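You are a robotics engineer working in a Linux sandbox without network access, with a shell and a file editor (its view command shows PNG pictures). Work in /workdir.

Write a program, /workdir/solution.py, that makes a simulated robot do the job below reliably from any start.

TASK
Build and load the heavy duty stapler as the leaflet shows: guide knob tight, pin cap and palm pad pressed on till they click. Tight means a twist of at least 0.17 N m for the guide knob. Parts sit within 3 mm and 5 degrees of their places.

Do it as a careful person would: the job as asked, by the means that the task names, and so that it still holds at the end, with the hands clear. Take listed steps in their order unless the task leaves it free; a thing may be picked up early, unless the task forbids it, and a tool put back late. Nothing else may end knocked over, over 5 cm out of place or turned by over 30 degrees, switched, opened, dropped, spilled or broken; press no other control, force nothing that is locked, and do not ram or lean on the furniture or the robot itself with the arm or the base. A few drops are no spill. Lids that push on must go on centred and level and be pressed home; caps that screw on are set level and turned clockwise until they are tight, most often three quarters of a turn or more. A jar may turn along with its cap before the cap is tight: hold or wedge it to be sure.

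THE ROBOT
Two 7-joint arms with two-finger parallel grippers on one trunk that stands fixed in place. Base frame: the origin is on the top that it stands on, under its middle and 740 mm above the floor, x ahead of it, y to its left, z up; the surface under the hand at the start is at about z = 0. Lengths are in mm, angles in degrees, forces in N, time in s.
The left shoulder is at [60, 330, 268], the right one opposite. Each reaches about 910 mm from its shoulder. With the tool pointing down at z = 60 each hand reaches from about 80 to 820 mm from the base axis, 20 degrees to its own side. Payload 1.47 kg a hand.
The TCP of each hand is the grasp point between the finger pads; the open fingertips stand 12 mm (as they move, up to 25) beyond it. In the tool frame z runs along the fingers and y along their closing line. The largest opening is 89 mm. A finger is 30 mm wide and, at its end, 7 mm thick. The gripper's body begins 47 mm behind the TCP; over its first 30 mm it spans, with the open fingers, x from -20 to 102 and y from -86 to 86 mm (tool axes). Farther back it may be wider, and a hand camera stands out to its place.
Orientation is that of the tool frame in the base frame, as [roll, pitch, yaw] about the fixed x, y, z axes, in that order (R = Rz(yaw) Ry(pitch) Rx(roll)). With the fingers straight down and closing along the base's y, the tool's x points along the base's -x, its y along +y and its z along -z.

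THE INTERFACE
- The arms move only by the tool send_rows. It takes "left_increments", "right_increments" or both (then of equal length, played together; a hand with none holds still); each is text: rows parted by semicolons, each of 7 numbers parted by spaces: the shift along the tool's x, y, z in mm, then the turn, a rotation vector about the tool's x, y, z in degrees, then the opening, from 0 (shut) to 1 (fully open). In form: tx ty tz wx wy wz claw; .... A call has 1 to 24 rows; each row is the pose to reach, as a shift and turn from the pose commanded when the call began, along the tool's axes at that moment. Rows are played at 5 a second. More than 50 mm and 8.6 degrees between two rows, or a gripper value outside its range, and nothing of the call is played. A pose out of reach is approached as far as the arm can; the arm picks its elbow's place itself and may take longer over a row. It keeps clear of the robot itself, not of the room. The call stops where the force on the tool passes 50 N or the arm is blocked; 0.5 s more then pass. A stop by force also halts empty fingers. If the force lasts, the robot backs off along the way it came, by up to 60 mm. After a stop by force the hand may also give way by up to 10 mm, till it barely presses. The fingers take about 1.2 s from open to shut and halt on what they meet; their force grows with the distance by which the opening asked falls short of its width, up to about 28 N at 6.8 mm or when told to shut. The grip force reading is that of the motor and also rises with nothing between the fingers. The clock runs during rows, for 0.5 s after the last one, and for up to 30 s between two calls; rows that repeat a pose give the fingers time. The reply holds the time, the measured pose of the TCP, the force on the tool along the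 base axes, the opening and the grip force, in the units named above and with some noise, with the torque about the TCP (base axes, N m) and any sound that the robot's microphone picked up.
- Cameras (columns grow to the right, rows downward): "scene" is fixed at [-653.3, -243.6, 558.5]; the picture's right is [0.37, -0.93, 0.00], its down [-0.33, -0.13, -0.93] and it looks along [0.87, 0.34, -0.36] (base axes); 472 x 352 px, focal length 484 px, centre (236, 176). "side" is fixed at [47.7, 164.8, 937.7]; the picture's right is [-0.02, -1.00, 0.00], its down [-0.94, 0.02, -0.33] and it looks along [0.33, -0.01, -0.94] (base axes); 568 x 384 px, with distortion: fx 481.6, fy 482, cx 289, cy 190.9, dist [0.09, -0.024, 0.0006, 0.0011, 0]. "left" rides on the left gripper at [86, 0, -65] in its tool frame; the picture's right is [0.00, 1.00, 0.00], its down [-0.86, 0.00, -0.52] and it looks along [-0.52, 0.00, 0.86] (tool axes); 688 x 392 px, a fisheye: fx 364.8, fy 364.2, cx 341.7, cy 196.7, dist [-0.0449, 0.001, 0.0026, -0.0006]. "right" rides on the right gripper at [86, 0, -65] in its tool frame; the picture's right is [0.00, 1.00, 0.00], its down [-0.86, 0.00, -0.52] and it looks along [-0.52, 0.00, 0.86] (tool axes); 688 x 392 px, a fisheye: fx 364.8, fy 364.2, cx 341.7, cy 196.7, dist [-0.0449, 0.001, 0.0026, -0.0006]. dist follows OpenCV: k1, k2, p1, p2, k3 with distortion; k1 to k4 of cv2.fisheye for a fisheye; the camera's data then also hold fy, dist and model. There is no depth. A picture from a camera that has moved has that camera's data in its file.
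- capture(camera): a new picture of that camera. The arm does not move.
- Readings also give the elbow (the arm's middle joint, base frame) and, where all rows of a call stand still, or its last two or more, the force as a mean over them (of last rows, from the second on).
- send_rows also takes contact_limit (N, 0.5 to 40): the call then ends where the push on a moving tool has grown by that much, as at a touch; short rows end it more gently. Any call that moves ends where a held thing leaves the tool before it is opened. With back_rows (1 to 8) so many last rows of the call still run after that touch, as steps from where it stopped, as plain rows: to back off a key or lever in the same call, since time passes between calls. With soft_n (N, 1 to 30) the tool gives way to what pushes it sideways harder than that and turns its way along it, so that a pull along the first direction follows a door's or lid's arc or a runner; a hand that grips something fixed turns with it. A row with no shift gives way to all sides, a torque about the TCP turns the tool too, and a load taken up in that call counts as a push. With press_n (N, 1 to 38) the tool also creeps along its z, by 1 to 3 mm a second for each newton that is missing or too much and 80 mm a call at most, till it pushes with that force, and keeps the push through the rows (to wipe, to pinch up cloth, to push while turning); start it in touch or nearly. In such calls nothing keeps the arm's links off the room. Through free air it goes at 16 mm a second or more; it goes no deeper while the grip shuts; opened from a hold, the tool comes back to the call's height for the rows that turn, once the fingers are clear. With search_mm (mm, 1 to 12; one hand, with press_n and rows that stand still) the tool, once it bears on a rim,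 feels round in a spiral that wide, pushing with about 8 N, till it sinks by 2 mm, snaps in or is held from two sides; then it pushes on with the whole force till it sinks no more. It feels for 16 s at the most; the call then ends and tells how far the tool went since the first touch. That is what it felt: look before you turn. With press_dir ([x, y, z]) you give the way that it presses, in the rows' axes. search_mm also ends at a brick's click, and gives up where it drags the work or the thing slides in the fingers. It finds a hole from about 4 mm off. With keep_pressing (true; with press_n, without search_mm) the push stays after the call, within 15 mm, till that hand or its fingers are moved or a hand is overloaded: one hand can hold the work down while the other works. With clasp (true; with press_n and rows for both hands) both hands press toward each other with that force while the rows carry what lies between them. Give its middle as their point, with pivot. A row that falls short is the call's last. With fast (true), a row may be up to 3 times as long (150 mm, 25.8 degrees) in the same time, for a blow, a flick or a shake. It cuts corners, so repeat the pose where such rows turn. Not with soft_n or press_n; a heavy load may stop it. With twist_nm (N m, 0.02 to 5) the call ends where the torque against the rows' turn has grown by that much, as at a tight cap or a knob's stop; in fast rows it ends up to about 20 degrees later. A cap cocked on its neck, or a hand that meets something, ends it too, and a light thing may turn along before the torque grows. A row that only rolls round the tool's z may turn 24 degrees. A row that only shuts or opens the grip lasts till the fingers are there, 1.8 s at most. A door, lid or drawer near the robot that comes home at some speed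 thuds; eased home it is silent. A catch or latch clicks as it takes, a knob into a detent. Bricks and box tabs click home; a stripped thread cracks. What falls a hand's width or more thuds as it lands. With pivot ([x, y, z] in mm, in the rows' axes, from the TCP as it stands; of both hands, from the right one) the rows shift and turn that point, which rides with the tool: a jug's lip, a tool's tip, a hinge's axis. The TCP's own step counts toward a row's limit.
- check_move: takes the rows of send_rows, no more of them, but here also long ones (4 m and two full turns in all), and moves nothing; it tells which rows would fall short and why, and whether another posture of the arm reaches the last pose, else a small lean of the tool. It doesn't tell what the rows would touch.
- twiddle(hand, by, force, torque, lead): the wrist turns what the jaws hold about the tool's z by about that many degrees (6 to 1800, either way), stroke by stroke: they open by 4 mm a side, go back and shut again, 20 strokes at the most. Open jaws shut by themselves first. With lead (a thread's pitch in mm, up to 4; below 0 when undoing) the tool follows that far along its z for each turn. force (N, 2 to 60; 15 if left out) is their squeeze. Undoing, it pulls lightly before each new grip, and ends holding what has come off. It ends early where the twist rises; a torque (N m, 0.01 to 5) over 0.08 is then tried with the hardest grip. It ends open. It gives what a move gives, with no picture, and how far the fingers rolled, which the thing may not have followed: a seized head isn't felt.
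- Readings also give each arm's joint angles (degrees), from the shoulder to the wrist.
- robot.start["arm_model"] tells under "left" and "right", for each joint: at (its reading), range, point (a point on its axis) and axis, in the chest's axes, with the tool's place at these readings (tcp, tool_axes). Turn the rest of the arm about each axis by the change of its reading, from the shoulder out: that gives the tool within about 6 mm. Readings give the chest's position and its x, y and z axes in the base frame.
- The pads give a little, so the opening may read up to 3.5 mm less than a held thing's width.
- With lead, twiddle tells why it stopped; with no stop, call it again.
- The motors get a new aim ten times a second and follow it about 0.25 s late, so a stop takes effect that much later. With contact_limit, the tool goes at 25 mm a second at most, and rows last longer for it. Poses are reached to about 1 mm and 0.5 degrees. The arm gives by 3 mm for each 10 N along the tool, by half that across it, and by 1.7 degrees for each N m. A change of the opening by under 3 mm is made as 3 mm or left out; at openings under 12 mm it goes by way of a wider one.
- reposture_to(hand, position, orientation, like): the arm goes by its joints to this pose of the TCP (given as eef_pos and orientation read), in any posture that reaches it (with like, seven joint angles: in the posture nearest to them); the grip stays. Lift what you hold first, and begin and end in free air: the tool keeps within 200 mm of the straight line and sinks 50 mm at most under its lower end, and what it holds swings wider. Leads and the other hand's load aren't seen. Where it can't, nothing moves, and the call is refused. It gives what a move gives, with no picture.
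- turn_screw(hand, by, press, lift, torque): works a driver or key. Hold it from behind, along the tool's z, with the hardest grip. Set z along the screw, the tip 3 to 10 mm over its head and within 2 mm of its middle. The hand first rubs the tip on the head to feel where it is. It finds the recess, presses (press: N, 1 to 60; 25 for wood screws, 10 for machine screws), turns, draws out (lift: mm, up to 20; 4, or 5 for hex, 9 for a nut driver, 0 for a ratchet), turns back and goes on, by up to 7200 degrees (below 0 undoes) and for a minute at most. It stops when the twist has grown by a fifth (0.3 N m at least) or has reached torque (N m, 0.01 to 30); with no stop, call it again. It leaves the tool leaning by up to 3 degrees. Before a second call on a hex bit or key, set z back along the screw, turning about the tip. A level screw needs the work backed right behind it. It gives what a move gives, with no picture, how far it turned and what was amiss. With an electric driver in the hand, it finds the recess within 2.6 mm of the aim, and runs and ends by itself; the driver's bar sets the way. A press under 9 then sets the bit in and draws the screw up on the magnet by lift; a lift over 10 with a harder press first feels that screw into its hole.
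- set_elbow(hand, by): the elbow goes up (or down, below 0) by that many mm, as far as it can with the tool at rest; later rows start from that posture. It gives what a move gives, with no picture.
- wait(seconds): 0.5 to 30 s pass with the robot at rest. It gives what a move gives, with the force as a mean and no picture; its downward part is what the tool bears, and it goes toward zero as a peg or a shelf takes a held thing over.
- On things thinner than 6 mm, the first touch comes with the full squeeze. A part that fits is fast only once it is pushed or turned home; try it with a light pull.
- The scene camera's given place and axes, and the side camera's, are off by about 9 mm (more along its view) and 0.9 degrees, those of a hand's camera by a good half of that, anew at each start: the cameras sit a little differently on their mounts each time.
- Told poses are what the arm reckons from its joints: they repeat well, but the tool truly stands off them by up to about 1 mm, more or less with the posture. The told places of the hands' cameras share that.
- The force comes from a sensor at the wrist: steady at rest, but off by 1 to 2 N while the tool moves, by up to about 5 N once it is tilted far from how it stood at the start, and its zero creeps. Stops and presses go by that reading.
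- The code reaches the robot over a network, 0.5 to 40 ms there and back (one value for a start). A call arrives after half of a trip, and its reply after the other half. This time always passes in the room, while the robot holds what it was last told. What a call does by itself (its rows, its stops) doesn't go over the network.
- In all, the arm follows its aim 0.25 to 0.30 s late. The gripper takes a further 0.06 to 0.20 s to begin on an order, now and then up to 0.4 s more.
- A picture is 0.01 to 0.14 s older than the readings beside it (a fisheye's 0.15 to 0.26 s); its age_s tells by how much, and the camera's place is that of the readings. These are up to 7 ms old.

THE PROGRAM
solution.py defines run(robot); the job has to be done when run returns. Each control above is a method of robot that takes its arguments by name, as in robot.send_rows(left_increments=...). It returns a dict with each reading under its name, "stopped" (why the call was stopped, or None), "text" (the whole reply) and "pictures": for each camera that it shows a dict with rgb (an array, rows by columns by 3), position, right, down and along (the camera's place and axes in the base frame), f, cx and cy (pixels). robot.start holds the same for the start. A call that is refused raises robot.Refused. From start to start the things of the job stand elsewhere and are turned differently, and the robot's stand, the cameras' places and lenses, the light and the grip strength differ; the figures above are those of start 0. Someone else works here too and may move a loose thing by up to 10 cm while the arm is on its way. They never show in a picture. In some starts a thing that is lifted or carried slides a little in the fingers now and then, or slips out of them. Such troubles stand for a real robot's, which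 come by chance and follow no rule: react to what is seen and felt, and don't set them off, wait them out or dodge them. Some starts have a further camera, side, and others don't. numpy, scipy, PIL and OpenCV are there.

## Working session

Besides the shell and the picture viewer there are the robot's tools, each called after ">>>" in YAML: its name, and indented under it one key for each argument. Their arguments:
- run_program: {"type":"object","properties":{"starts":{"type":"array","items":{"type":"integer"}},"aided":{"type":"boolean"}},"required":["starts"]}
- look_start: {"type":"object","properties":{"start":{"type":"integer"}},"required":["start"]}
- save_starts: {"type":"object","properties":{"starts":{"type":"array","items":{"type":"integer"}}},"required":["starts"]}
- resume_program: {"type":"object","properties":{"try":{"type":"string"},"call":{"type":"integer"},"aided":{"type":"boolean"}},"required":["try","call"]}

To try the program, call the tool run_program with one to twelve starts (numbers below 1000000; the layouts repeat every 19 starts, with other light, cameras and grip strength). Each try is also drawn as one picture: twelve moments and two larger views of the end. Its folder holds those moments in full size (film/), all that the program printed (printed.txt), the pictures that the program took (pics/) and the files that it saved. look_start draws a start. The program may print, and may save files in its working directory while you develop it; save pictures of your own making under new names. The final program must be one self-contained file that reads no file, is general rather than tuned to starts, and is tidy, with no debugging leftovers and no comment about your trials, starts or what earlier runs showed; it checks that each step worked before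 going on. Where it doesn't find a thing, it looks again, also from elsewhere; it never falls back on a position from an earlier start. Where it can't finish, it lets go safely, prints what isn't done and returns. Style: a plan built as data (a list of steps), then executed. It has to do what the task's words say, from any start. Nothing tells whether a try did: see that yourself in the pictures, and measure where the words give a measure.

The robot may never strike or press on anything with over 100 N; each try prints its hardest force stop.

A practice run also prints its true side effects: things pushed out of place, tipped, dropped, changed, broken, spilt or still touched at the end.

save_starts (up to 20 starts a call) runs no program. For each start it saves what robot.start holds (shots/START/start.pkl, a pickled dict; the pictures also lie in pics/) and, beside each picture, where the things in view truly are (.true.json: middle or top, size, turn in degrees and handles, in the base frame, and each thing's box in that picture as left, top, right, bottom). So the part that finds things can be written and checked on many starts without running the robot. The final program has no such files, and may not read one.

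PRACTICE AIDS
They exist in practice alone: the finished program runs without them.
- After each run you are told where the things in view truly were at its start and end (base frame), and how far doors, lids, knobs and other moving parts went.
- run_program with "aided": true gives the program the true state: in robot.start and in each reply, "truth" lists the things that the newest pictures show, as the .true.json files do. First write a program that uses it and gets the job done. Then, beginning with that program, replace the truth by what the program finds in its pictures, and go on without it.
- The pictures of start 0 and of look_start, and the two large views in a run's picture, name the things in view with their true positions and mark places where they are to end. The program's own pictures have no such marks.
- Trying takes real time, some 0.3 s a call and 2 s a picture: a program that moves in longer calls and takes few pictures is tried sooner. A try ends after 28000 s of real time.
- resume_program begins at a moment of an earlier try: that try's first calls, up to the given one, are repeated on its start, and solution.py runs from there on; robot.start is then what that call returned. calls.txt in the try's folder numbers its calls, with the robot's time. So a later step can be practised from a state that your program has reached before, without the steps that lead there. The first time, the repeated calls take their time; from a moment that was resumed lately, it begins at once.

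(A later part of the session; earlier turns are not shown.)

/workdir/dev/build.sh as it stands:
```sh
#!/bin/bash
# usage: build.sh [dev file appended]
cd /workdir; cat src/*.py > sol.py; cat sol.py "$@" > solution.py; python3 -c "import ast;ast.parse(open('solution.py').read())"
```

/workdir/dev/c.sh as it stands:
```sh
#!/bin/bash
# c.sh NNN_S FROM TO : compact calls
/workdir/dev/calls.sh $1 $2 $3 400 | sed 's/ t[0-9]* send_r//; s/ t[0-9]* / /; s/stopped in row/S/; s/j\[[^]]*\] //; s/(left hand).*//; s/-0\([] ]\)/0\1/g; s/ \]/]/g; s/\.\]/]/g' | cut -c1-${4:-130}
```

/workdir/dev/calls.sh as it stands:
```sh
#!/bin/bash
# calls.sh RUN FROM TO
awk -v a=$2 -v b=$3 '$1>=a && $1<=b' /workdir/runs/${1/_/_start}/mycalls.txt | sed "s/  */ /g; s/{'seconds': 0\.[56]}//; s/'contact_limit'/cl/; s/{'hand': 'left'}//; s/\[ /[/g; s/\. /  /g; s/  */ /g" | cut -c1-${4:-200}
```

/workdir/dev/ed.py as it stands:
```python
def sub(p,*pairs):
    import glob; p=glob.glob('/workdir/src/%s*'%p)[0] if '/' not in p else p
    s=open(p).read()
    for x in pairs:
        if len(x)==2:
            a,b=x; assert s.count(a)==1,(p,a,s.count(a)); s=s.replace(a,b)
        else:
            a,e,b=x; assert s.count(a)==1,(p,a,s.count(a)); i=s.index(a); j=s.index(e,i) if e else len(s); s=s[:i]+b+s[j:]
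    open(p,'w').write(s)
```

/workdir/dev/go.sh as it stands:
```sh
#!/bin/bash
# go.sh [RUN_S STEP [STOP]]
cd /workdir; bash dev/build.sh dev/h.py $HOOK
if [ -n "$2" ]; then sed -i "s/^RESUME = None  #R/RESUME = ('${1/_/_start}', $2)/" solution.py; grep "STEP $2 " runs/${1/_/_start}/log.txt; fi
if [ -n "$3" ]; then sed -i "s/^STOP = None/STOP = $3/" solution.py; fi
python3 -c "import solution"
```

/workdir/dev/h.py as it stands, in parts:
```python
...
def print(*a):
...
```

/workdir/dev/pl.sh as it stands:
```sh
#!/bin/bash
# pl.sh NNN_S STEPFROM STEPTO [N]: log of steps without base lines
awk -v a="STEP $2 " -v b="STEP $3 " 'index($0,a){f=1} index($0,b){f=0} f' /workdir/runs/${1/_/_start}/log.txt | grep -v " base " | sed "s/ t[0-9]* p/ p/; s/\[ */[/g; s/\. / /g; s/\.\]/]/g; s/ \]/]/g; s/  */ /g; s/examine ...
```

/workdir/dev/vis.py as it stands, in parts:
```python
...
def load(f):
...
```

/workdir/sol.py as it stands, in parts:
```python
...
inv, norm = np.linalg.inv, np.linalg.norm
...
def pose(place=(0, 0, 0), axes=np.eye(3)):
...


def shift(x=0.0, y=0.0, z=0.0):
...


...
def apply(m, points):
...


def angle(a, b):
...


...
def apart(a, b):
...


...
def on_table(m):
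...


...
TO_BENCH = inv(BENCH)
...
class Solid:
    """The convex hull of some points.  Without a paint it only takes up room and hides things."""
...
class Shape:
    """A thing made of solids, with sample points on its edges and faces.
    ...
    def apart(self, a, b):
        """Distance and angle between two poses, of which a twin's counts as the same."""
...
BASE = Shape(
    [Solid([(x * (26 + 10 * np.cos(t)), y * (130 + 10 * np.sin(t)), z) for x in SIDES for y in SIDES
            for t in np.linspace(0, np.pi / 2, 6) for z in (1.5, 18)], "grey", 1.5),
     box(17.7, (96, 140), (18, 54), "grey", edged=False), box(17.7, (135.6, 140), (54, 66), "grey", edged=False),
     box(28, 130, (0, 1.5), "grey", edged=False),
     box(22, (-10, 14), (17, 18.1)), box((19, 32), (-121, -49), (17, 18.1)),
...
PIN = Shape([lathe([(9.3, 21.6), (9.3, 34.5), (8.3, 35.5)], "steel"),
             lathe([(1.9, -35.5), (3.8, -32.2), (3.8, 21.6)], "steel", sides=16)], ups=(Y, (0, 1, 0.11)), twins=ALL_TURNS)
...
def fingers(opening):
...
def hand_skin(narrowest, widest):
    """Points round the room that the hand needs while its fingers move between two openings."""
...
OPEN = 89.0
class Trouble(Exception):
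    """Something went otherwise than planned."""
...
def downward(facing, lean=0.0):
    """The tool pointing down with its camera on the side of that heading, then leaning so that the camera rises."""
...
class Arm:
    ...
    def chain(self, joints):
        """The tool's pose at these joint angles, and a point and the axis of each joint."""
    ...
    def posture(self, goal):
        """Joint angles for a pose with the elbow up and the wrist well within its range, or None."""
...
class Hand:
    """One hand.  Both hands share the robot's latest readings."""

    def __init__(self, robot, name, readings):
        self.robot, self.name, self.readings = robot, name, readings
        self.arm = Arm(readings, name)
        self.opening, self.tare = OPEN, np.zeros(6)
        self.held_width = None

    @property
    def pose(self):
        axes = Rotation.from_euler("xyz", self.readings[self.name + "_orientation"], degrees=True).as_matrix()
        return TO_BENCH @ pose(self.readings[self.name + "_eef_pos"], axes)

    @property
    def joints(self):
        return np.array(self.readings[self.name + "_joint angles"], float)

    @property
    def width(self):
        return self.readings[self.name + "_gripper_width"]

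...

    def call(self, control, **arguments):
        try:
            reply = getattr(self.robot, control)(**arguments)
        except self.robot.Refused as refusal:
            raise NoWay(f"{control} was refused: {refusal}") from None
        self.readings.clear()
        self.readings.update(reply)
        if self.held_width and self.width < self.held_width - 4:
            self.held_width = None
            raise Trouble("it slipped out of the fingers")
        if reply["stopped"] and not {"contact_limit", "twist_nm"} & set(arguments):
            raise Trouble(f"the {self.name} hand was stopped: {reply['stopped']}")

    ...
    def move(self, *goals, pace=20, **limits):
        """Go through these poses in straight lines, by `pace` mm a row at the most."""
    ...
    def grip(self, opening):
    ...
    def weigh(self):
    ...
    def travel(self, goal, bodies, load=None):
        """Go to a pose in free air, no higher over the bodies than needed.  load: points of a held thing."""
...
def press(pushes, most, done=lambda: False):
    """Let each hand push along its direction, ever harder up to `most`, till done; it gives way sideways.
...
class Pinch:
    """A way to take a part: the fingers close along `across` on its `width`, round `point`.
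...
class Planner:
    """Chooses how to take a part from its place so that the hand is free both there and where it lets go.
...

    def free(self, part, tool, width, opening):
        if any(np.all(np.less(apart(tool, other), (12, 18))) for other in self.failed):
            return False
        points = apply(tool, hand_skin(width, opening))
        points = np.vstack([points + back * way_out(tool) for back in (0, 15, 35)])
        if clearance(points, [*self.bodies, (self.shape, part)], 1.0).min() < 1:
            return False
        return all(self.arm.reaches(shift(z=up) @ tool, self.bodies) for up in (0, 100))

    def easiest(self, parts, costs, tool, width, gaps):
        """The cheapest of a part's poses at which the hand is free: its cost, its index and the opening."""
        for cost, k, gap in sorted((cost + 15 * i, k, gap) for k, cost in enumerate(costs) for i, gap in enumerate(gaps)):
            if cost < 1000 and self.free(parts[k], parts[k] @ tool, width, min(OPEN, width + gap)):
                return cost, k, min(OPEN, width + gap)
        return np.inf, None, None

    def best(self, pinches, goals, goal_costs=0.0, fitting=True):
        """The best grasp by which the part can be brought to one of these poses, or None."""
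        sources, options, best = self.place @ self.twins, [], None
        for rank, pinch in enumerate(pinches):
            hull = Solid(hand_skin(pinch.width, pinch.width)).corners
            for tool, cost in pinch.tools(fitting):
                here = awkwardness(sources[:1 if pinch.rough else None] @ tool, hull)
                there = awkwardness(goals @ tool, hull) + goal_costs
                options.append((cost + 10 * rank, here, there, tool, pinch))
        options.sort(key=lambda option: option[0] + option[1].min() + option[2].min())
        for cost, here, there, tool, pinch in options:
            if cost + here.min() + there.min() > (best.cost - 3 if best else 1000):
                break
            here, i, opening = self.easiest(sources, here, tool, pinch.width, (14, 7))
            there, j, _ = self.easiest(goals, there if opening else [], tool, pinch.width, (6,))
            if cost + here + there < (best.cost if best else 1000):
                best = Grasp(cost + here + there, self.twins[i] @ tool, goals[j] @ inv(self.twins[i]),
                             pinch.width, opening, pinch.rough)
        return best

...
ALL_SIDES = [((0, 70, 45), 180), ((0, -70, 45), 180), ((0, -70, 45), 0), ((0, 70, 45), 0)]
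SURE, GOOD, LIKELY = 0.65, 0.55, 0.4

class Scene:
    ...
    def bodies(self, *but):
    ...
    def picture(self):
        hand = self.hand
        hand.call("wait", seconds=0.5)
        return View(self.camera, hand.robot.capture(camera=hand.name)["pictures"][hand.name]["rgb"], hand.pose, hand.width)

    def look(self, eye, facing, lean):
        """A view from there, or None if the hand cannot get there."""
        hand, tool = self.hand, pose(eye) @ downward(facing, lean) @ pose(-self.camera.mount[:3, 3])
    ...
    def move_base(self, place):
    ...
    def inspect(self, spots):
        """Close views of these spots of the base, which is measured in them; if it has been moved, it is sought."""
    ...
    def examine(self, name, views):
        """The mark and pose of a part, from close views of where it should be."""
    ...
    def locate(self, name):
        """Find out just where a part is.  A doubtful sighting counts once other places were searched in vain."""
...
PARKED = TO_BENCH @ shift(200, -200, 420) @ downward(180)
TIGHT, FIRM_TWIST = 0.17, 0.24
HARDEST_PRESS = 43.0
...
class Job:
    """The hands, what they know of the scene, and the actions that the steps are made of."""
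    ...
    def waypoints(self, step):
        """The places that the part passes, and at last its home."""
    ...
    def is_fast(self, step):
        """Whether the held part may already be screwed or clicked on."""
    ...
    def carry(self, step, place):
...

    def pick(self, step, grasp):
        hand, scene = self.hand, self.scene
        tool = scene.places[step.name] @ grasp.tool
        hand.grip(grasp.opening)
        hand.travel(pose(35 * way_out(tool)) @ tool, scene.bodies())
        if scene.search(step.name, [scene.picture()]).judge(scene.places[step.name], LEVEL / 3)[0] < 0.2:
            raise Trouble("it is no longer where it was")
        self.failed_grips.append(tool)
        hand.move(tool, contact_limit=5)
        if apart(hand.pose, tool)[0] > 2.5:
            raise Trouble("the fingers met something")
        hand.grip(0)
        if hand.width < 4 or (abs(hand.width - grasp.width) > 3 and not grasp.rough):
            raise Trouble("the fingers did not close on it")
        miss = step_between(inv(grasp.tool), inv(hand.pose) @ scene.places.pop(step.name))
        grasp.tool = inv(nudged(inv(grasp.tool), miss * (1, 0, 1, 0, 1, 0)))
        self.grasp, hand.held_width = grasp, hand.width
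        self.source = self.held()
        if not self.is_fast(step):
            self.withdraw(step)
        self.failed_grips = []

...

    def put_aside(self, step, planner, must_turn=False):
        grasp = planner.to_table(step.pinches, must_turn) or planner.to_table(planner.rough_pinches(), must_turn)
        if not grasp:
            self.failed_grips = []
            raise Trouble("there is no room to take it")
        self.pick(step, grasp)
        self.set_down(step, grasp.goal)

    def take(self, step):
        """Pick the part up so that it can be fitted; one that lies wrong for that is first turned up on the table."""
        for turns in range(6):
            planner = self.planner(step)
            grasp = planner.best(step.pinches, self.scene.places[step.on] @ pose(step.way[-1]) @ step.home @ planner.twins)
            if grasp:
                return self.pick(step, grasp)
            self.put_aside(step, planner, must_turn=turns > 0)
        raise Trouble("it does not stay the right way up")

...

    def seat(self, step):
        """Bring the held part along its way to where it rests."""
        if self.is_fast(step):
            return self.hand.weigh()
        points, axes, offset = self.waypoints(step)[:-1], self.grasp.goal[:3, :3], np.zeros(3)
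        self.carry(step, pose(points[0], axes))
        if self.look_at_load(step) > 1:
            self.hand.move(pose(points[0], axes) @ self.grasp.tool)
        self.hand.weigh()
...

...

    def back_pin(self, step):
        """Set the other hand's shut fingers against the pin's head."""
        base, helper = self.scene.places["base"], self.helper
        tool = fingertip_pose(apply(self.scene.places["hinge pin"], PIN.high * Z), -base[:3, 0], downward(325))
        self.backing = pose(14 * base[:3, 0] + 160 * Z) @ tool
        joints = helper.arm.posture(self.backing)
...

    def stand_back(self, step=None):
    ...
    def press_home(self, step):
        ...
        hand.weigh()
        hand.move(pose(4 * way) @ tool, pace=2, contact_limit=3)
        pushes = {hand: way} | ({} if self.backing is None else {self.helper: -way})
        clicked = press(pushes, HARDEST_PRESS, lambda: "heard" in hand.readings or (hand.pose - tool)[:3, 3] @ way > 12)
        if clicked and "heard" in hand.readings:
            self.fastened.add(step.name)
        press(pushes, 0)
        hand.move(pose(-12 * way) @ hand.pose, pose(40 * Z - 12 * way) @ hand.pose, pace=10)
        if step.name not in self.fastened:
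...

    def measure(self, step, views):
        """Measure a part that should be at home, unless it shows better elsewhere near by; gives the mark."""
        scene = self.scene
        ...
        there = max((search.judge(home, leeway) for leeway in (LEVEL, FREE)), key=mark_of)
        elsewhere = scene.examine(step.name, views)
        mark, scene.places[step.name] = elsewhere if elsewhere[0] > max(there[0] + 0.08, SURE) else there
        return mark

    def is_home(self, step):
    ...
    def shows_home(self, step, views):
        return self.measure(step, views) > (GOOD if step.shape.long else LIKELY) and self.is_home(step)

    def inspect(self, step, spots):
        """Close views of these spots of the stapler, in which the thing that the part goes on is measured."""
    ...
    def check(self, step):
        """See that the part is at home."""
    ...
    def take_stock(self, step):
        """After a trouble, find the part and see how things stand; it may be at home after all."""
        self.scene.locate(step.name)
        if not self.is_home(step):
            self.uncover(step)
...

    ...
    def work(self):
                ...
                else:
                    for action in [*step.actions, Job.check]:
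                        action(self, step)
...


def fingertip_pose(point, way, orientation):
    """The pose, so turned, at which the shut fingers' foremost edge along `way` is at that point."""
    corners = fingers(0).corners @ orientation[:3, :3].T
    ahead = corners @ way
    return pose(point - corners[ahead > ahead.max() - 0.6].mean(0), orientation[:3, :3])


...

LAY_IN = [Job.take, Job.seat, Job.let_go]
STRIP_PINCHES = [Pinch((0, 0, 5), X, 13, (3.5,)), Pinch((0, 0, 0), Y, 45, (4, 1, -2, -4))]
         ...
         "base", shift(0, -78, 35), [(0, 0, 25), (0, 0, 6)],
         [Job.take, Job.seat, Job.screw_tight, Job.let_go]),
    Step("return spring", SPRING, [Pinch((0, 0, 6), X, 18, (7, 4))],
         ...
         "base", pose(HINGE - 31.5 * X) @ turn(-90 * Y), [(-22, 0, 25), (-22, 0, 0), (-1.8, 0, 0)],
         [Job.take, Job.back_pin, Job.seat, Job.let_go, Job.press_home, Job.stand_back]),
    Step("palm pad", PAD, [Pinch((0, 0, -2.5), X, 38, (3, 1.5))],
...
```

```bash
cd /workdir/dev && python3 - <<'E'
from ed import sub
sub('30',('''            raise Trouble(f"the {self.name} hand was stopped: {reply['stopped']}")''','''            raise Trouble(reply["stopped"])'''),
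('''    def call(self, control, **arguments):''','''    @property
    def heard_click(self):
        return any(word in str(self.readings.get("heard")) for word in ("snap", "click"))

    def call(self, control, **arguments):'''))
sub('50',('''    def free(self, part, tool, width, opening):''','''    def free(self, part, tool, width, opening, more):'''),
('''[*self.bodies, (self.shape, part)], 1.0)''','''[*self.bodies, *more, (self.shape, part)], 1.0)'''),
('''    def easiest(self, parts, costs, tool, width, gaps):''','''    def easiest(self, parts, costs, tool, width, gaps, more=()):'''),
('''width, min(OPEN, width + gap)):''','''width, min(OPEN, width + gap), more):'''),
('''    def best(self, pinches, goals, goal_costs=0.0, fitting=True):
        """The best grasp by which the part can be brought to one of these poses, or None."""''',
'''    def best(self, pinches, goals, goal_costs=0.0, fitting=True, more=()):
        """The best grasp by which the part can be brought to one of these poses, or None.

        more: bodies that will be there by then.
        """'''),
('''tool, pinch.width, (6,))''','''tool, pinch.width, (6,), more)'''))
sub('70',('''    def take(self, step):''','''    def put_aside(self''',None) if 0 else ('''        for turns in range(6):
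            planner = self.planner(step)
            grasp = planner.best(step.pinches, self.scene.places[step.on] @ pose(step.way[-1]) @ step.home @ planner.twins)
''','''        helper = [(SHUT_HAND, self.behind_pin())] if Job.back_pin in step.actions else []
        for turns in range(6):
            planner = self.planner(step)
            goals = self.scene.places[step.on] @ pose(step.way[-1]) @ step.home @ planner.twins
            grasp = planner.best(step.pinches, goals, more=helper)
'''),
('''    def pick(self, step, grasp):''','''    def square_base(self, step):
        """If the base has been shifted from its place between the boards, draw it back by the hinge's cheeks."""
        hand, scene = self.hand, self.scene
        base = scene.places["base"]
        stand = pose((scene.places["small board"] + scene.places["long board"])[:3, 3] / 2 + (20, 22, 0))
        if np.all(np.less(apart(base, stand), (35, 12))) or "hinge pin" in scene.fitted:
            return
        grasp = Planner(hand.arm, BASE, base, scene.bodies("base"), []).best([CHEEKS], stand[None])
        if not grasp:
            return
        hand.grip(grasp.opening)
        hand.travel(shift(z=35) @ base @ grasp.tool, scene.bodies())
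        if not hand.move(base @ grasp.tool, contact_limit=5):
            raise Trouble("the fingers met something")
        hand.grip(0)
        hand.move(stand @ grasp.tool, pace=5, contact_limit=25)
        scene.move_base(on_table(hand.pose @ inv(grasp.tool)))
        hand.grip(grasp.opening)
        hand.move(shift(z=40) @ hand.pose, pace=10)
        scene.inspect(ALL_SIDES[:2])

    def pick(self, step, grasp):'''),
('''    def seat(self, step):
        """Bring the held part along its way to where it rests."""
        if self.is_fast(step):
            return self.hand.weigh()
        points, axes, offset = self.waypoints(step)[:-1], self.grasp.goal[:3, :3], np.zeros(3)
        self.carry(step, pose(points[0], axes))
''','''    def line_up(self, step):
        """Carry the held part to where its way begins."""
        if not self.is_fast(step):
            self.carry(step, pose(self.waypoints(step)[0], self.grasp.goal[:3, :3]))

    def seat(self, step):
        """Bring the held part along its way to where it rests."""
        if self.is_fast(step):
            return self.hand.weigh()
        points, axes, offset = self.waypoints(step)[:-1], self.grasp.goal[:3, :3], np.zeros(3)
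'''),
('''    def back_pin(self, step):
        """Set the other hand's shut fingers against the pin's head."""
        base, helper = self.scene.places["base"], self.helper
        tool = fingertip_pose(apply(self.scene.places["hinge pin"], PIN.high * Z), -base[:3, 0], downward(325))
''','''    def behind_pin(self):
        places = self.scene.places
        return fingertip_pose(apply(places["hinge pin"], PIN.high * Z), -places["base"][:3, 0], downward(325))

    def back_pin(self, step):
        """Set the other hand's shut fingers against the pin's head."""
        base, helper, tool = self.scene.places["base"], self.helper, self.behind_pin()
'''),
('''        hand.move(pose(4 * way) @ tool, pace=2, contact_limit=3)
        pushes = {hand: way} | ({} if self.backing is None else {self.helper: -way})
        clicked = press(pushes, HARDEST_PRESS, lambda: "heard" in hand.readings or (hand.pose - tool)[:3, 3] @ way > 12)
        if clicked and "heard" in hand.readings:
            self.fastened.add(step.name)
''','''        hand.move(pose(4 * way) @ tool, pace=2, contact_limit=3)
        pushes = {hand: way} | ({} if self.backing is None else {self.helper: -way})
        if not hand.heard_click:
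            press(pushes, HARDEST_PRESS, lambda: hand.heard_click or (hand.pose - tool)[:3, 3] @ way > 7)
        if hand.heard_click:
            self.fastened.add(step.name)
'''),
('''        """Measure a part that should be at home, unless it shows better elsewhere near by; gives the mark."""''',
'''        """Measure a part that should be at home, unless it is loose and shows better near by; gives the mark."""'''),
('''        elsewhere = scene.examine(step.name, views)
''','''        elsewhere = there if step.name in self.fastened else scene.examine(step.name, views)
'''),
('''        return self.measure(step, views) > (GOOD if step.shape.long else LIKELY) and self.is_home(step)
''','''        needed = FAINT if step.name in self.fastened else GOOD if step.shape.long else LIKELY
        return self.measure(step, views) > needed and self.is_home(step)
'''),
('''        self.scene.locate(step.name)
        if not self.is_home(step):''','''        if step.name in self.fastened:
            return self.check(step)
        self.scene.locate(step.name)
        if not self.is_home(step):'''),
('''        hand = self.hand
        if self.backing is not None:
            self.stand_back()
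''','''        hand = self.hand
        if hand.heard_click and Job.press_home in step.actions:
            self.fastened.add(step.name)
        if self.backing is not None:
            self.stand_back()
'''),
('''[*step.actions, Job.check]''','''[Job.square_base, *step.actions, Job.check]'''),
('''    corners = fingers(0).corners @ orientation[:3, :3].T
''','''    corners = np.vstack([solid.corners for solid in fingers(0).solids if solid.paint]) @ orientation[:3, :3].T
'''),
('''TIGHT, FIRM_TWIST''','''SHUT_HAND = Shape([Solid(hand_skin(0, 0))], spacing=50.0)
CHEEKS = Pinch((0, 118, 70), X, 46.4, (12,), (0,), lean=20)
TIGHT, FIRM_TWIST'''))
sub('60',('SURE, GOOD, LIKELY = 0.65, 0.55, 0.4','SURE, GOOD, LIKELY, FAINT = 0.65, 0.55, 0.4, 0.15'))
sub('90',('LAY_IN = [Job.take, Job.seat, Job.let_go]','LAY_IN = [Job.take, Job.line_up, Job.seat, Job.let_go]'),
('[Job.take, Job.seat, Job.screw_tight','[Job.take, Job.line_up, Job.seat, Job.screw_tight'),
('[Job.take, Job.back_pin,','[Job.take, Job.line_up, Job.back_pin,'))
E
bash build.sh; cd ..; grep -h "guide knob.*HOME" runs/032*/log.txt | sed 's/.*examine//; s/  */ /g' | cut -c1-140; dev/pl.sh 032_1140 7 8; dev/pl.sh 032_1208 3 4
```

```text
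 guide knob 0.78 [44. 0. 0.] [-337.7 76.9 35.9] err[ 0.3 -0.8 0.9] tilt 0/0 HOME [-0.1 -0.1 0.8] 0.1
 guide knob 0.85 [48. 0. 0.] [-356.7 75.9 35.4] err[0.4 0.3 0.4] tilt 0/0 HOME [ 0.1 -0. 0.5] 0.8
 guide knob 0.78 [44. 5. 0.] [-326.3 62. 35.3] err[-0.3 0.4 0.3] tilt 0/0 HOME [ 0.2 -0.4 0.4] 0.3
 guide knob 0.77 [43. 0. 0.] [-356.4 70.9 35.5] err[-0. 0.2 0.5] tilt 0/0 HOME [ 0.1 -0.1 0.5] 0.8
 guide knob 0.69 [38. 5. 0.] [-334. 60.2 34.7] err[ 0.5 0.1 -0.3] tilt 0/0 HOME [ 0.2 -0.4 0.1] 0.8
 guide knob 0.87 [49. 3. 0.] [-335.1 69.2 35.3] err[ 0.1 -0.1 0.3] tilt 0/0 HOME [-0. -0.4 0.5] 0.3
 guide knob 0.78 [44. 4. 0.] [-293.1 69.7 35.3] err[ 0.3 -0.3 0.3] tilt 0/0 HOME [-0. -0.3 0.5] 0.5
 guide knob 0.81 [46. 3. 0.] [-320.1 72.8 35.8] err[ 0.2 -0.1 0.8] tilt 0/0 HOME [-0. -0.1 0.6] 0.1
 guide knob 0.80 [45. 5. 0.] [-332.2 69.1 35.2] err[ 0.1 -0.2 0.2] tilt 0/0 HOME [ 0.2 -0.3 0.2] 0.5
 guide knob 0.94 [53. 0. 0.] [-327.3 66. 35.3] err[ 0.8 -0.4 0.3] tilt 0/0 HOME [ 0.1 -0.1 0.5] 0.4
 guide knob 0.85 [48. 4. 0.] [-340.1 59.7 35.6] err[-0. -0.4 0.6] tilt 0/0 HOME [ 0. -0.3 0.6] 0.0
#708 p87 STEP 7 pusher
#726 p90 ex pusher 0.90 [50 76 0] [-585.2 164.7 18.2] err[0.3 -0.7 -0.8] 
#726 p90 grasp c11 w13/27 f9 l0>f94 l0
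#740 p92 load slid 2.4 err[0.6 0.1 1.8] w12.8
#743 p92 adv at [-0.3 0.2 -0.5]
#744 p92 adv at [0.3 -0.1 0.1]
#747 p93 load slid 0.4 err[-0.1 0.2 1.2] tilt 1/1 w12.8
#803 p93 PRINT pusher: it catches 3 mm short
#828 p96 ex pusher 0.90 [50 76 0] [-585.3 164 18.3] err[0.9 -0.7 -0.7] 
#897 p108 ex magazine 0.74 [49 12 0] [-343.5 153.7 64] err[0.2 -0.4 -0] HOME [-0.6 -1.2 -0.2] 0.0
#897 p108 ex front strip 0.74 [48 42 0] [-337.1 55.8 66.7] err[0.2 -0.1 -0.3] HOME [-0.3 -0.5 -0.2] 0.2
#897 p108 ex rear strip 0.82 [46 48 0] [-340.4 100.6 66.7] err[-0.3 -0.5 -0.3] HOME [-0.6 -0.9 -0.2] 0.1
#911 p111 ex pusher 0.90 [50 76 0] [-585.2 163.9 18.2] err[1 -0.8 -0.8] 
#911 p111 grasp c16 w13/27 f8 l0>f93 l0
#925 p113 load slid 1.0 err[-0.4 -0.6 0.3] w12.8
#928 p113 adv at [0.1 0.1 -0]
#929 p113 adv at [0.3 -0.2 -0.3]
#930 p113 adv at [-0.1 0.4 0.3]
#948 p116 ex pusher 0.89 [49 39 0] [-343.8 160.8 67] err[-0.2 -0.4 0] HOME [-0.2 0.9 0] 0.7
#427 p45 STEP 3 return spring
#442 p48 ex return spring 0.69 [54 35 3] [-491.4 257.2 8.1] err[0.7 -0.2 -0.9] tilt 90/90 
#442 p48 grasp None
#442 p48 grasp c106 w18/32 f93 l40>f135 l-38
#453 p49 heard thud
#453 p49 PRINT return spring: it slipped out of the fingers
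#483 p56 survey missing []
#499 p59 ex return spring 0.82 [63 38 0] [-467.5 273.5 9.1] err[0.6 0.5 0.1] tilt 90/90 
#561 p74 ex return spring 0.84 [62 45 0] [-467.5 273.5 8.6] err[0.6 0.5 -0.4] tilt 90/90 
#561 p74 grasp None
#561 p74 grasp c137 w18/32 f136 l8>f135 l0
#589 p78 ex return spring 0.96 [69 55 0] [-639.5 -108.9 8.4] err[0.5 0.7 -0.6] tilt 90/90 
#589 p78 grasp None
#589 p78 grasp c61 w18/32 f134 l-40>f89 l50
#601 p79 PRINT return spring: it slipped out of the fingers
#635 p87 survey missing []
#646 p90 ex return spring 0.94 [71 47 0] [-594 -121.7 9.3] err[0.7 0.6 0.3] tilt 90/90 
#709 p105 ex return spring 0.94 [67 54 0] [-593.4 -121.8 8.9] err[1.3 0.6 -0.1] tilt 90/90 
#709 p105 grasp None
#709 p105 grasp c388 w18/25 f140 l10>f90 l54
#738 p109 ex return spring 0.90 [64 52 0] [-641.9 -93.7 8.8] err[0.1 -0.3 -0.2] tilt 90/90 
#738 p109 grasp None
#738 p109 grasp c113 w18/25 f86 l-41>f90 l50
#767 p113 ex return spring 1.11 [71 77 0] [-639.9 -110.8 18.4] err[-0 0.2 0.4] tilt 0/180 
#767 p113 grasp c2 w18/32 f141 l0>f87 l0
#781 p115 load slid 1.2 err[0.4 0.5 -0.1] tilt 0/180 w18.0
#784 p115 adv at [-0.2 0.5 -0.6]
#805 p118 ex return spring 1.18 [67 0 0] [-355.4 98.3 36.4] err[0.3 0.1 0.4] tilt 0/180 HOME [-0.3 0.5 0.5] 0.2
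```

```bash
cd /workdir && dev/c.sh 032_1208 449 454; dev/c.sh 032_1208 597 602; cat dev/drop.py; cat > dev/x2.py <<'E'

def hook(job):
    PX.n = 1022
    job.hand.opening = job.helper.opening = 0
    job.backing = pose(14 * X + 160 * Z) @ job.helper.pose
    f = Job.square_base
    def once(s, step):
        Job.square_base = f
        s.hand.weigh()
        raise Trouble('TEST')
    Job.square_base = once
E
HOOK=dev/x2.py dev/go.sh 032_1167 10
```

```text
450 {cl: 5} [-490.8 248.8 29.8] f[0.7 0 0.1] t[-3 6 6] w32.1 
451 [-490.8 249 29.7] f[0.7 0 0.2] t[-3 7 7] w17.7 
452 {cl: 9} [-490.9 248.8 50.2] f[0.8 0 -0.2] t[-1 8 7] w17.7 
453 [-524.2 263.3 130.1] f[0.9 -0.1 -0.1] t[1 9 9] w0.0 S 14 
454 [-524.3 263.3 130] f[0.9 -0.1 -0.1] t[-1 8 8] w6.0 
597 {cl: 5} [-648.4 -99.6 30.2] f[1.2 -0.2 -0.2] t[4 11 -6] w31.5 
598 [-648.4 -99.6 30.2] f[1.2 -0.2 -0.1] t[5 9 -5] w17.7 
599 {cl: 9} [-648.3 -99.7 49.7] f[1.2 -0.2 -0.6] t[3 8 -5] w17.7 
600 [-604.8 -94.5 66.8] f[0.8 -0.4 -0.1] t[4 8 8] w17.7 
601 [-632.7 -119.8 78.2] f[1.1 -0.1 0.1] t[-1 11 12] w0.0 S 19 
602 [-632.8 -119.9 78.3] f[1 -0.1 -0.1] t[1 9 12] w6.0 
def hook(job):
    """practice only: let parts fall on purpose to try the recovery"""
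    rng = np.random.default_rng(int(PX.start['pictures']['left']['rgb'].sum())); chosen = {s.name for s in PLAN if rng.random() < DROP.get(s.name, DROP[''])}; carry = Job.carry
    def dropping(s, step, place):
        if step.name not in chosen or place[2, 3] < 44 or norm((place - s.home(step))[:2, 3]) > 80: return carry(s, step, place)
        chosen.remove(step.name); f = min(1, rng.uniform(0.25, 1.45)); hand = s.hand
        def move(*goals, **k):
            path = [hand.pose]
            for g in goals:
                a, d = path[-1], step_between(path[-1], g); n = int(norm(d[:3]) / 5) + 1; path += [nudged(a, d * (i + 1) / n) for i in range(n)]
            far = np.array([norm((p - path[-1])[:2, 3]) for p in path]); path = path if f == 1 else path[:np.argmax(far <= (1 - f) * far[0]) + 1]
            return Hand.move(hand, *path[::-2][::-1], **k)
        hand.move = move
        try: carry(s, step, place)
        finally: del hand.move
        w = hand.width; hand.grip(w + 7); hand.call('wait', seconds=0.5); hand.grip(0)
        raise Trouble('TEST drop at %s w%.0f' % (apply(inv(s.scene.places['base']), s.held()[:3, 3]), hand.width))
    Job.carry = dropping
DROP = {'': 0.5, 'palm pad': .4, 'hinge pin': .4, 'pin cap': .4, 'magazine': .6, 'lever': .6}
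#978 t1450 p144 STEP 10 pin cap
#1907 t2795 p278 STEP 10 pin cap
```

>>> resume_program:
  try: "032_start1167"
  call: 1022
  aided: true

```text
start 1167: the program ran to its end; ended at 2683 s after 797 calls; force stops 1, the hardest at 52 N; side effects: none; picture: runs/034_start1167/film.png
truly, at the start (base frame, mm): stapler base middle [359.0, 142.0, 42.0], turned -138.0 degrees; anvil middle [377.0, 496.0, 5.0], turned 100.0 degrees; paper guide middle [548.0, 284.0, 23.0], turned 32.0 degrees; return spring middle [587.0, 212.0, 9.0], turned -136.0 degrees; staple magazine middle [243.0, 51.0, 30.0], turned -135.0 degrees; copper staple strip middle [451.0, 372.0, 18.0], turned -177.0 degrees; copper staple strip middle [482.0, 320.0, 18.0], turned -135.0 degrees; sprung pusher middle [445.0, 283.0, 19.0], turned -135.0 degrees; stapler lever middle [196.0, 9.0, 48.0], turned -135.0 degrees; hinge pin middle [383.0, 333.0, 24.0], turned -45.0 degrees; guide knob middle [496.0, 154.0, 11.0], turned 34.0 degrees; pin cap middle [424.0, 222.0, 16.0], turned -135.0 degrees; palm pad middle [529.0, 390.0, 13.0], turned 134.0 degrees; stapler leaflet middle [537.0, -61.0, 133.0], turned -133.0 degrees; long parts board middle [223.0, 32.0, 13.0], turned -135.0 degrees; small parts board middle [460.0, 297.0, 13.0], turned -135.0 degrees
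truly, at the end (base frame, mm): stapler base middle [354.0, 139.0, 42.0], turned -138.0 degrees; anvil middle [271.0, 232.0, 23.0], turned -139.0 degrees; paper guide middle [301.0, 198.0, 23.0], turned -138.0 degrees; return spring middle [319.0, 177.0, 36.0], turned -31.0 degrees; staple magazine middle [354.0, 138.0, 64.0], turned -138.0 degrees; copper staple strip middle [318.0, 177.0, 67.0], turned -138.0 degrees; copper staple strip middle [288.0, 211.0, 67.0], turned -138.0 degrees; sprung pusher middle [358.0, 134.0, 67.0], turned -137.0 degrees; stapler lever middle [350.0, 139.0, 89.0], turned -137.0 degrees; hinge pin middle [431.0, 50.0, 68.0], turned -49.0 degrees; guide knob middle [302.0, 197.0, 35.0], turned -125.0 degrees; pin cap middle [383.0, 532.0, 10.0], turned 56.0 degrees; palm pad middle [270.0, 224.0, 121.0], turned 56.0 degrees; small parts board middle [460.0, 297.0, 13.0], turned -135.0 degrees; long parts board middle [223.0, 32.0, 13.0], turned -135.0 degrees; stapler leaflet middle [537.0, -61.0, 133.0], turned -133.0 degrees
#1023 pin cap: stopped (left hand): the force on the tool passed its limit at 52 N (the readings are from after the stop); the commanded pose is now the measured one
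#1310 pin cap: it slipped out of the fingers
#1501 pin cap: it slipped out of the fingers
#1680 pin cap: it slipped out of the fingers
#1682 FAILED pin cap
#1819 ALL DONE
#1819 t2683 pics 138 real 1318 cpu 92
```

```bash
cd /workdir && dev/pl.sh 034_1167 10 11 60; dev/c.sh 034_1167 1296 1311; dev/c.sh 034_1167 1488 1502;
```

```text
#1022 p0 STEP 10 pin cap
#1023 p0 PRINT pin cap: stopped (left hand): the force on the tool passed its limit at 52 N (the readings are from after
#1039 p3 ex pin cap 1.36 [104 82 14] [-389.6 297 8.8] err[-0 0.7 0.8] tilt 180/180 
#1134 p23 survey missing []
#1213 p38 ex pin cap 1.43 [102 85 4] [-389.4 296.9 8.6] err[0.2 0.6 0.6] tilt 180/180 
#1213 p38 grasp None
#1213 p38 grasp c163 w20/34 f188 l-10>f135 l-10
#1242 p42 ex pin cap 1.50 [110 85 1] [-640.3 -110.5 8.4] err[0.3 -0.2 0.4] tilt 180/180 
#1242 p42 grasp None
#1242 p42 grasp c191 w20/34 f136 l-40>f89 l50
#1272 p46 ex pin cap 1.16 [74 89 4] [-642.1 -110.9 10.3] err[-0.7 0.1 0.3] tilt 90/90 
#1272 p46 grasp None
#1272 p46 grasp c132 w20/34 f257 l60>f134 l-18
#1299 p50 ex pin cap 1.16 [70 88 0] [-640.6 -109.3 7.8] err[0.1 -0.4 -0.2] 
#1299 p50 grasp c46 w20/34 f126 l40>f165 l-51
#1310 p51 PRINT pin cap: it slipped out of the fingers
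#1341 p58 survey missing []
#1354 p61 ex pin cap 0.96 [59 87 10] [-582.8 -27.2 9.9] err[0.5 0.3 -0.1] tilt 90/88 
#1432 p76 ex pin cap 0.95 [59 89 11] [-582.8 -27.2 9.9] err[0.6 0.4 -0.1] tilt 90/88 
#1432 p76 grasp None
#1432 p76 grasp c132 w20/34 f184 l2>f135 l0
#1458 p80 ex pin cap 1.07 [64 91 3] [-639.8 -109.9 9.9] err[0.1 -0.3 -0.1] tilt 90/88 
#1458 p80 grasp None
#1458 p80 grasp c183 w20/34 f143 l-41>f135 l38
#1488 p84 ex pin cap 1.15 [69 87 0] [-641.3 -110.2 7.8] err[-0.7 0.1 -0.2] 
#1488 p84 grasp c46 w20/34 f127 l40>f165 l-51
#1501 p85 PRINT pin cap: it slipped out of the fingers
#1519 p88 ex pin cap 0.24 [17 16 0] [-346.9 289.7 61.9] err[134.6 -12.3 51.9] tilt 90/88 
#1546 p95 survey missing []
#1559 p98 ex pin cap 0.93 [54 84 5] [-481.1 301.3 9.6] err[0.5 -0.6 -0.4] tilt 90/88 
#1637 p113 ex pin cap 0.93 [54 84 4] [-481.2 301.3 9.8] err[0.3 -0.7 -0.2] tilt 90/88 
#1637 p113 grasp None
#1637 p113 grasp c152 w20/34 f143 l2>f135 l0
#1666 p117 ex pin cap 1.05 [62 89 3] [-641 -109.9 9.8] err[0.4 -0.3 -0.2] tilt 90/88 
#1666 p117 grasp None
#1666 p117 grasp c183 w20/34 f128 l-41>f135 l38
#1680 p118 PRINT pin cap: it slipped out of the fingers
#1682 p118 PRINT FAILED pin cap
1297 [-639.4 -52.2 92.3] f[0.2 -0.3 -0.7] t[6 6 2] w88.9 
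1298 wait [-639.4 -52.2 92.3] f[0.3 -0.4 -0.6] t[4 6 2] w88.9 
1300 [-639.4 -52.3 92.2] f[0.3 -0.4 -0.6] t[5 4 1] w33.5 
1301 [-638.9 -51.9 120.4] f[0.5 -0.3 -0.7] t[4 4 3] w33.5 
1302 repost [-637.7 -112.9 119.5] f[-0.2 -0.1 -0.1] t[1 -1 0] w33.5 
1303 wait [-637.7 -112.8 119.5] f[-0.2 -0.1 -0.3] t[3 3 1] w33.5 
1304 [-636.7 -114 66.7] f[-0.2 -0.1 -0.8] t[5 1 -2] w33.5 
1305 wait [-636.7 -114 66.9] f[-0.2 -0.2 -0.5] t[4 1 -1] w33.5 
1307 {cl: 5} [-637.6 -113.6 31.6] f[0 0 -0.7] t[5 5 1] w33.5 
1308 [-638.2 -113.3 31.4] f[-0.3 -0.1 -0.5] t[4 1 0] w19.5 
1309 {cl: 9} [-638.2 -113.7 51.9] f[-0.5 0.1 -0.8] t[2 1 -1] w19.5 
1310 [-650.5 55.2 88.9] f[-0.2 0.2 -0.6] t[2 -1 0] w0.0 S 18 
1311 [-650.8 55.2 89.3] f[-0.2 -0.1 -0.6] t[4 -1 -1] w6.0 
1489 [-639.8 -52.8 98.7] f[0.2 -0.2 -0.9] t[1 6 2] w34.3 
1490 [-639.7 -52 120.3] f[0.2 -0.3 -0.7] t[3 1 2] w34.3 
1491 repost [-637.7 -114.8 120.3] f[-0.1 0.3 -1.1] t[5 5 2] w34.3 
1492 wait [-637.8 -114.6 120.3] f[0 0.3 -1] t[6 4 2] w34.3 
1493 [-638.6 -113.8 65.9] f[-0.2 0 -1.1] t[6 6 3] w34.3 
1494 wait [-638.6 -113.8 66] f[-0.1 0 -0.9] t[7 4 2] w34.3 
1496 {cl: 5} [-637.7 -115 32.3] f[0.2 -0.1 -0.8] t[8 7 3] w34.3 
1497 [-637.7 -115 32.3] f[0.3 -0.2 -0.6] t[6 8 5] w19.5 
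1498 {cl: 9} [-637.7 -114.3 51.9] f[-0.1 0.2 -1.1] t[6 5 2] w19.5 
1499 [-628.9 119.2 96.6] f[0.1 -0.1 -0.8] t[8 -1 4] w19.5 
1500 [-475.5 259 102] f[0 0 -1.3] t[5 -11 1] w19.5 
1501 [-421.2 273.4 98.3] f[0.2 0.2 -1] t[-1 -9 0] w0.0 S 9 
1502 [-421.3 273.4 98.2] f[0 0.1 -1] t[-1 -13 0] w6.0 
```

```bash
cd /workdir && for r in runs/032* runs/034*; do echo -n "${r:5}: "; grep "contact_limit': 9" $r/mycalls.txt | sed 's/.* w\([0-9.]*\) .*/\1/' | tr '\n' ' '; grep -c slipped $r/printed.txt; done; grep -H "slipped" runs/0*/printed.txt | sed 's/runs.//; s/.printed.txt//; s/: it slipped.*//' | tr '\n' ';'; dev/pl.sh 032_1208 10 11
```

```text
032_start1140: 25.9 80.0 24.8 18.0 17.6 18.4 22.1 12.8 12.8 12.8 12.8 12.8 32.9 18.0 19.9 37.9 0
032_start1167: 26.0 80.1 23.9 24.4 17.7 22.1 12.7 12.7 12.7 32.8 17.7 20.0 18.5 19.5 19.5 17.9 19.5 0
032_start1187: 26.0 80.0 24.8 17.7 22.0 12.7 12.7 12.7 32.9 17.7 20.1 37.5 0
032_start1208: 26.1 80.1 24.0 24.9 17.7 18.3 17.7 18.3 18.0 18.0 21.9 12.9 12.9 12.9 33.3 18.0 20.1 19.5 20.1 37.5 3
032_start1229: 26.0 80.0 80.0 24.9 24.3 24.9 24.9 24.9 24.9 24.9 24.9 24.9 24.9 24.9 24.9 24.9 24.9 24.9 24.9 24.9 24.9 24.9 24.9 24.9 24.9 24.9 24.9 0
032_start1249: 26.0 80.0 24.0 24.8 17.6 18.0 22.0 12.8 12.8 12.8 32.8 17.6 20.0 0
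032_start1269: 25.9 79.9 79.9 79.9 24.8 17.6 22.0 13.0 13.0 13.0 32.8 17.6 20.2 37.4 0
032_start1285: 26.0 79.9 24.8 18.8 22.0 12.7 12.7 12.7 32.8 17.6 20.0 37.7 0
032_start1294: 25.9 80.0 80.0 24.3 24.8 18.4 22.1 12.8 12.8 12.8 32.8 17.9 19.5 38.1 0
032_start1321: 26.0 79.9 24.8 24.8 24.8 24.8 18.8 22.0 12.7 12.7 12.7 32.8 18.1 20.0 37.9 0
032_start1331: 0.0 25.9 80.0 24.8 18.4 22.1 12.8 44.9 44.9 12.8 12.8 32.9 18.0 19.9 37.6 1
032_start1367: 25.9 79.9 24.7 24.5 24.7 18.7 22.1 12.7 12.7 12.7 32.9 17.5 19.7 37.9 0
034_start1167: 19.2 18.7 20.0 19.5 19.5 20.0 19.5 19.2 20.0 37.2 3
025_start5:#97 anvil;027_start16:#269 paper guide;029_start0:#510 return spring;029_start10:#229 guide knob;029_start10:#1108 pin cap;029_start7:#777 magazine;031_start11:#203 guide knob;031_start11:#1878 magazine;031_start7:#340 anvil;031_start7:#2195 lever;031_start7:#2473 lever;032_start1208:#453 return spring;032_start1208:#601 return spring;032_start1208:#1270 pin cap;032_start1331:#95 anvil;034_start1167:#1310 pin cap;034_start1167:#1501 pin cap;034_start1167:#1680 pin cap;#1238 p190 STEP 10 pin cap
#1253 p193 ex pin cap 1.10 [63 90 0] [-456.5 143.3 16.7] err[0.2 0.5 0.7] 
#1253 p193 grasp c47 w20/34 f94 l40>f165 l-51
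#1270 p194 PRINT pin cap: it slipped out of the fingers
#1303 p201 survey missing []
#1318 p204 ex pin cap 0.97 [53 68 1] [-399.5 174 10.2] err[0.7 0.1 0.2] tilt 90/88 
#1375 p216 ex hinge pin 0.65 [42 20 0] [-345.3 266.6 67.7] err[0.5 0.1 -0.3] tilt 90/90 HOME [0.4 0.1 -0.7] 0.0
#1391 p219 ex pin cap 0.94 [51 67 2] [-399.4 174.1 9.7] err[0.8 0.2 -0.3] tilt 90/88 
#1391 p219 grasp None
#1391 p219 grasp c132 w20/34 f11 l60>f134 l-18
#1421 p223 ex pin cap 1.06 [63 82 0] [-641.3 -108.7 8.5] err[0.8 0.2 0.5] 
#1421 p223 grasp c46 w20/34 f142 l40>f165 l-51
#1442 p225 load slid 0.9 err[0.4 0.3 0.7] tilt 90/90 w20.1
#1444 p225 adv at [0.2 0.1 0.1]
#1445 p225 adv at [1.4 0.1 -0.1]
#1467 p225 heard snap
#1494 p228 ex pin cap 0.46 [26 0 0] [-378.2 267.9 68.8] err[1.6 -0.1 0.8] tilt 90/90 HOME [-0 -0 0.7] 179.2
#1494 p228 measure pin cap 0.42 True key [-0.1 -0 -0.7]
```

```bash
cd /workdir && cat > dev/x1.py <<'E'

def run(robot):
    np.set_printoptions(suppress=True, precision=1, linewidth=200)
    import pickle
    st = pickle.load(open('/workdir/runs/032_start1167/state_10.pkl', 'rb'))
    rd = st['start'] | dict(robot.start); out = open('log.txt', 'w')
    l = Hand(robot, 'left', rd); l.opening = 0; l.held_width = l.width
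    def show(tag):
        t = [(apply(inv(l.pose) @ TO_BENCH, x['centre']), x['tilt']) for x in (rd.get('truth') or []) if x['name'] == 'pin cap']
        print(tag, round(rd['time_s']), l.pose[:3, 3], 'w%.1f' % l.width, rd['left_gripper_force'], t, round(angle(apply(pose(axes=l.pose[:3, :3]), up), Z)), file=out, flush=True)
    up = Z @ l.pose[:3, :3]; a = l.joints; b = l.arm.posture(shift(-450, 240, 120) @ downward(165, -51))
    path = [shift(z=20) @ l.arm.chain(j)[0] for j in np.linspace(a, b, 24)]
    try:
        for k in range(8):
            for p in path[::(-1) ** k]: l.move(p); show(k)
    except Trouble as e: print(e); show('stop')
E
bash dev/build.sh dev/x1.py
```

```text
(no output)
```

>>> resume_program:
  try: "034_start1167"
  call: 1498
  aided: true

```text
start 1167: the program ran to its end; ended at 2487 s after 192 calls; force stops 1, the hardest at 52 N; side effects: none; picture: runs/035_start1167/film.png
truly, at the start (base frame, mm): stapler base middle [359.0, 142.0, 42.0], turned -138.0 degrees; anvil middle [377.0, 496.0, 5.0], turned 100.0 degrees; paper guide middle [548.0, 284.0, 23.0], turned 32.0 degrees; return spring middle [587.0, 212.0, 9.0], turned -136.0 degrees; staple magazine middle [243.0, 51.0, 30.0], turned -135.0 degrees; copper staple strip middle [451.0, 372.0, 18.0], turned -177.0 degrees; copper staple strip middle [482.0, 320.0, 18.0], turned -135.0 degrees; sprung pusher middle [445.0, 283.0, 19.0], turned -135.0 degrees; stapler lever middle [196.0, 9.0, 48.0], turned -135.0 degrees; hinge pin middle [383.0, 333.0, 24.0], turned -45.0 degrees; guide knob middle [496.0, 154.0, 11.0], turned 34.0 degrees; pin cap middle [424.0, 222.0, 16.0], turned -135.0 degrees; palm pad middle [529.0, 390.0, 13.0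], turned 134.0 degrees; stapler leaflet middle [537.0, -61.0, 133.0], turned -133.0 degrees; long parts board middle [223.0, 32.0, 13.0], turned -135.0 degrees; small parts board middle [460.0, 297.0, 13.0], turned -135.0 degrees
truly, at the end (base frame, mm): stapler base middle [354.0, 139.0, 42.0], turned -138.0 degrees; anvil middle [271.0, 232.0, 23.0], turned -139.0 degrees; paper guide middle [301.0, 198.0, 23.0], turned -138.0 degrees; return spring middle [319.0, 177.0, 36.0], turned -31.0 degrees; staple magazine middle [354.0, 138.0, 64.0], turned -137.0 degrees; copper staple strip middle [318.0, 176.0, 67.0], turned -138.0 degrees; copper staple strip middle [287.0, 211.0, 67.0], turned -138.0 degrees; sprung pusher middle [358.0, 133.0, 67.0], turned -136.0 degrees; stapler lever middle [350.0, 139.0, 89.0], turned -136.0 degrees; hinge pin middle [432.0, 50.0, 68.0], turned -48.0 degrees; guide knob middle [302.0, 197.0, 35.0], turned -125.0 degrees; pin cap middle [359.0, 398.0, 10.0], turned 97.0 degrees; palm pad middle [529.0, 390.0, 13.0], turned 134.0 degrees; small parts board middle [460.0, 297.0, 13.0], turned -135.0 degrees
```

```bash
cd /workdir; f=runs/035_start1167/log.txt; wc -l $f; (head -3 $f; awk 'NR%12==0' $f; tail -8 $f) | sed 's/array//; s/  */ /g'
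```

```text
192 runs/035_start1167/log.txt
0 2242 [-638.2 -114.8 71.4] w0.0 21.6 [] 0
0 2243 [-651.5 -87.6 79.6] w0.0 21.7 [] 5
0 2245 [-660.4 -58.8 88.2] w0.0 21.5 [] 9
0 2257 [-616. 166. 135.8] w0.0 21.4 [] 54
0 2272 [-450. 239.6 139.9] w0.0 21.4 [] 91
1 2286 [-600.5 183.4 137.6] w0.0 21.3 [] 58
1 2303 [-638.2 -115.7 72.2] w0.0 21.0 [] 0
2 2319 [-615.6 166.5 134.8] w0.0 21.4 [] 53
2 2333 [-450. 239.9 140. ] w0.0 21.7 [] 91
3 2348 [-601. 182.5 137.9] w0.0 21.2 [] 58
3 2364 [-638.3 -115.6 71.8] w0.0 21.3 [] 0
4 2380 [-615.7 165.5 134.9] w0.0 21.7 [] 54
4 2395 [-450.2 239.5 140.4] w0.0 21.3 [] 91
5 2409 [-601.4 183.2 137.1] w0.0 21.3 [] 58
5 2426 [-638.2 -114.2 71.6] w0.0 21.2 [] 0
6 2442 [-615. 166. 135.6] w0.0 21.6 [] 54
6 2456 [-450.1 240.1 140. ] w0.0 21.2 [] 91
7 2471 [-600.8 182.9 138. ] w0.0 21.5 [] 58
7 2487 [-637.6 -115.3 71.6] w0.0 21.4 [] 0
7 2478 [-660.5 79.4 119.7] w0.0 21.9 [] 34
7 2479 [-666.7 53.5 113.8] w0.0 21.2 [] 29
7 2480 [-670.3 26.5 109.1] w0.0 21.3 [] 24
7 2482 [-670.3 -1.8 101.7] w0.0 21.4 [] 20
7 2483 [-666.8 -30.4 94.6] w0.0 21.1 [] 14
7 2485 [-661.6 -58.8 87. ] w0.0 21.4 [] 10
7 2486 [-651.1 -87.8 80.7] w0.0 21.8 [] 5
7 2487 [-637.6 -115.3 71.6] w0.0 21.4 [] 0
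```

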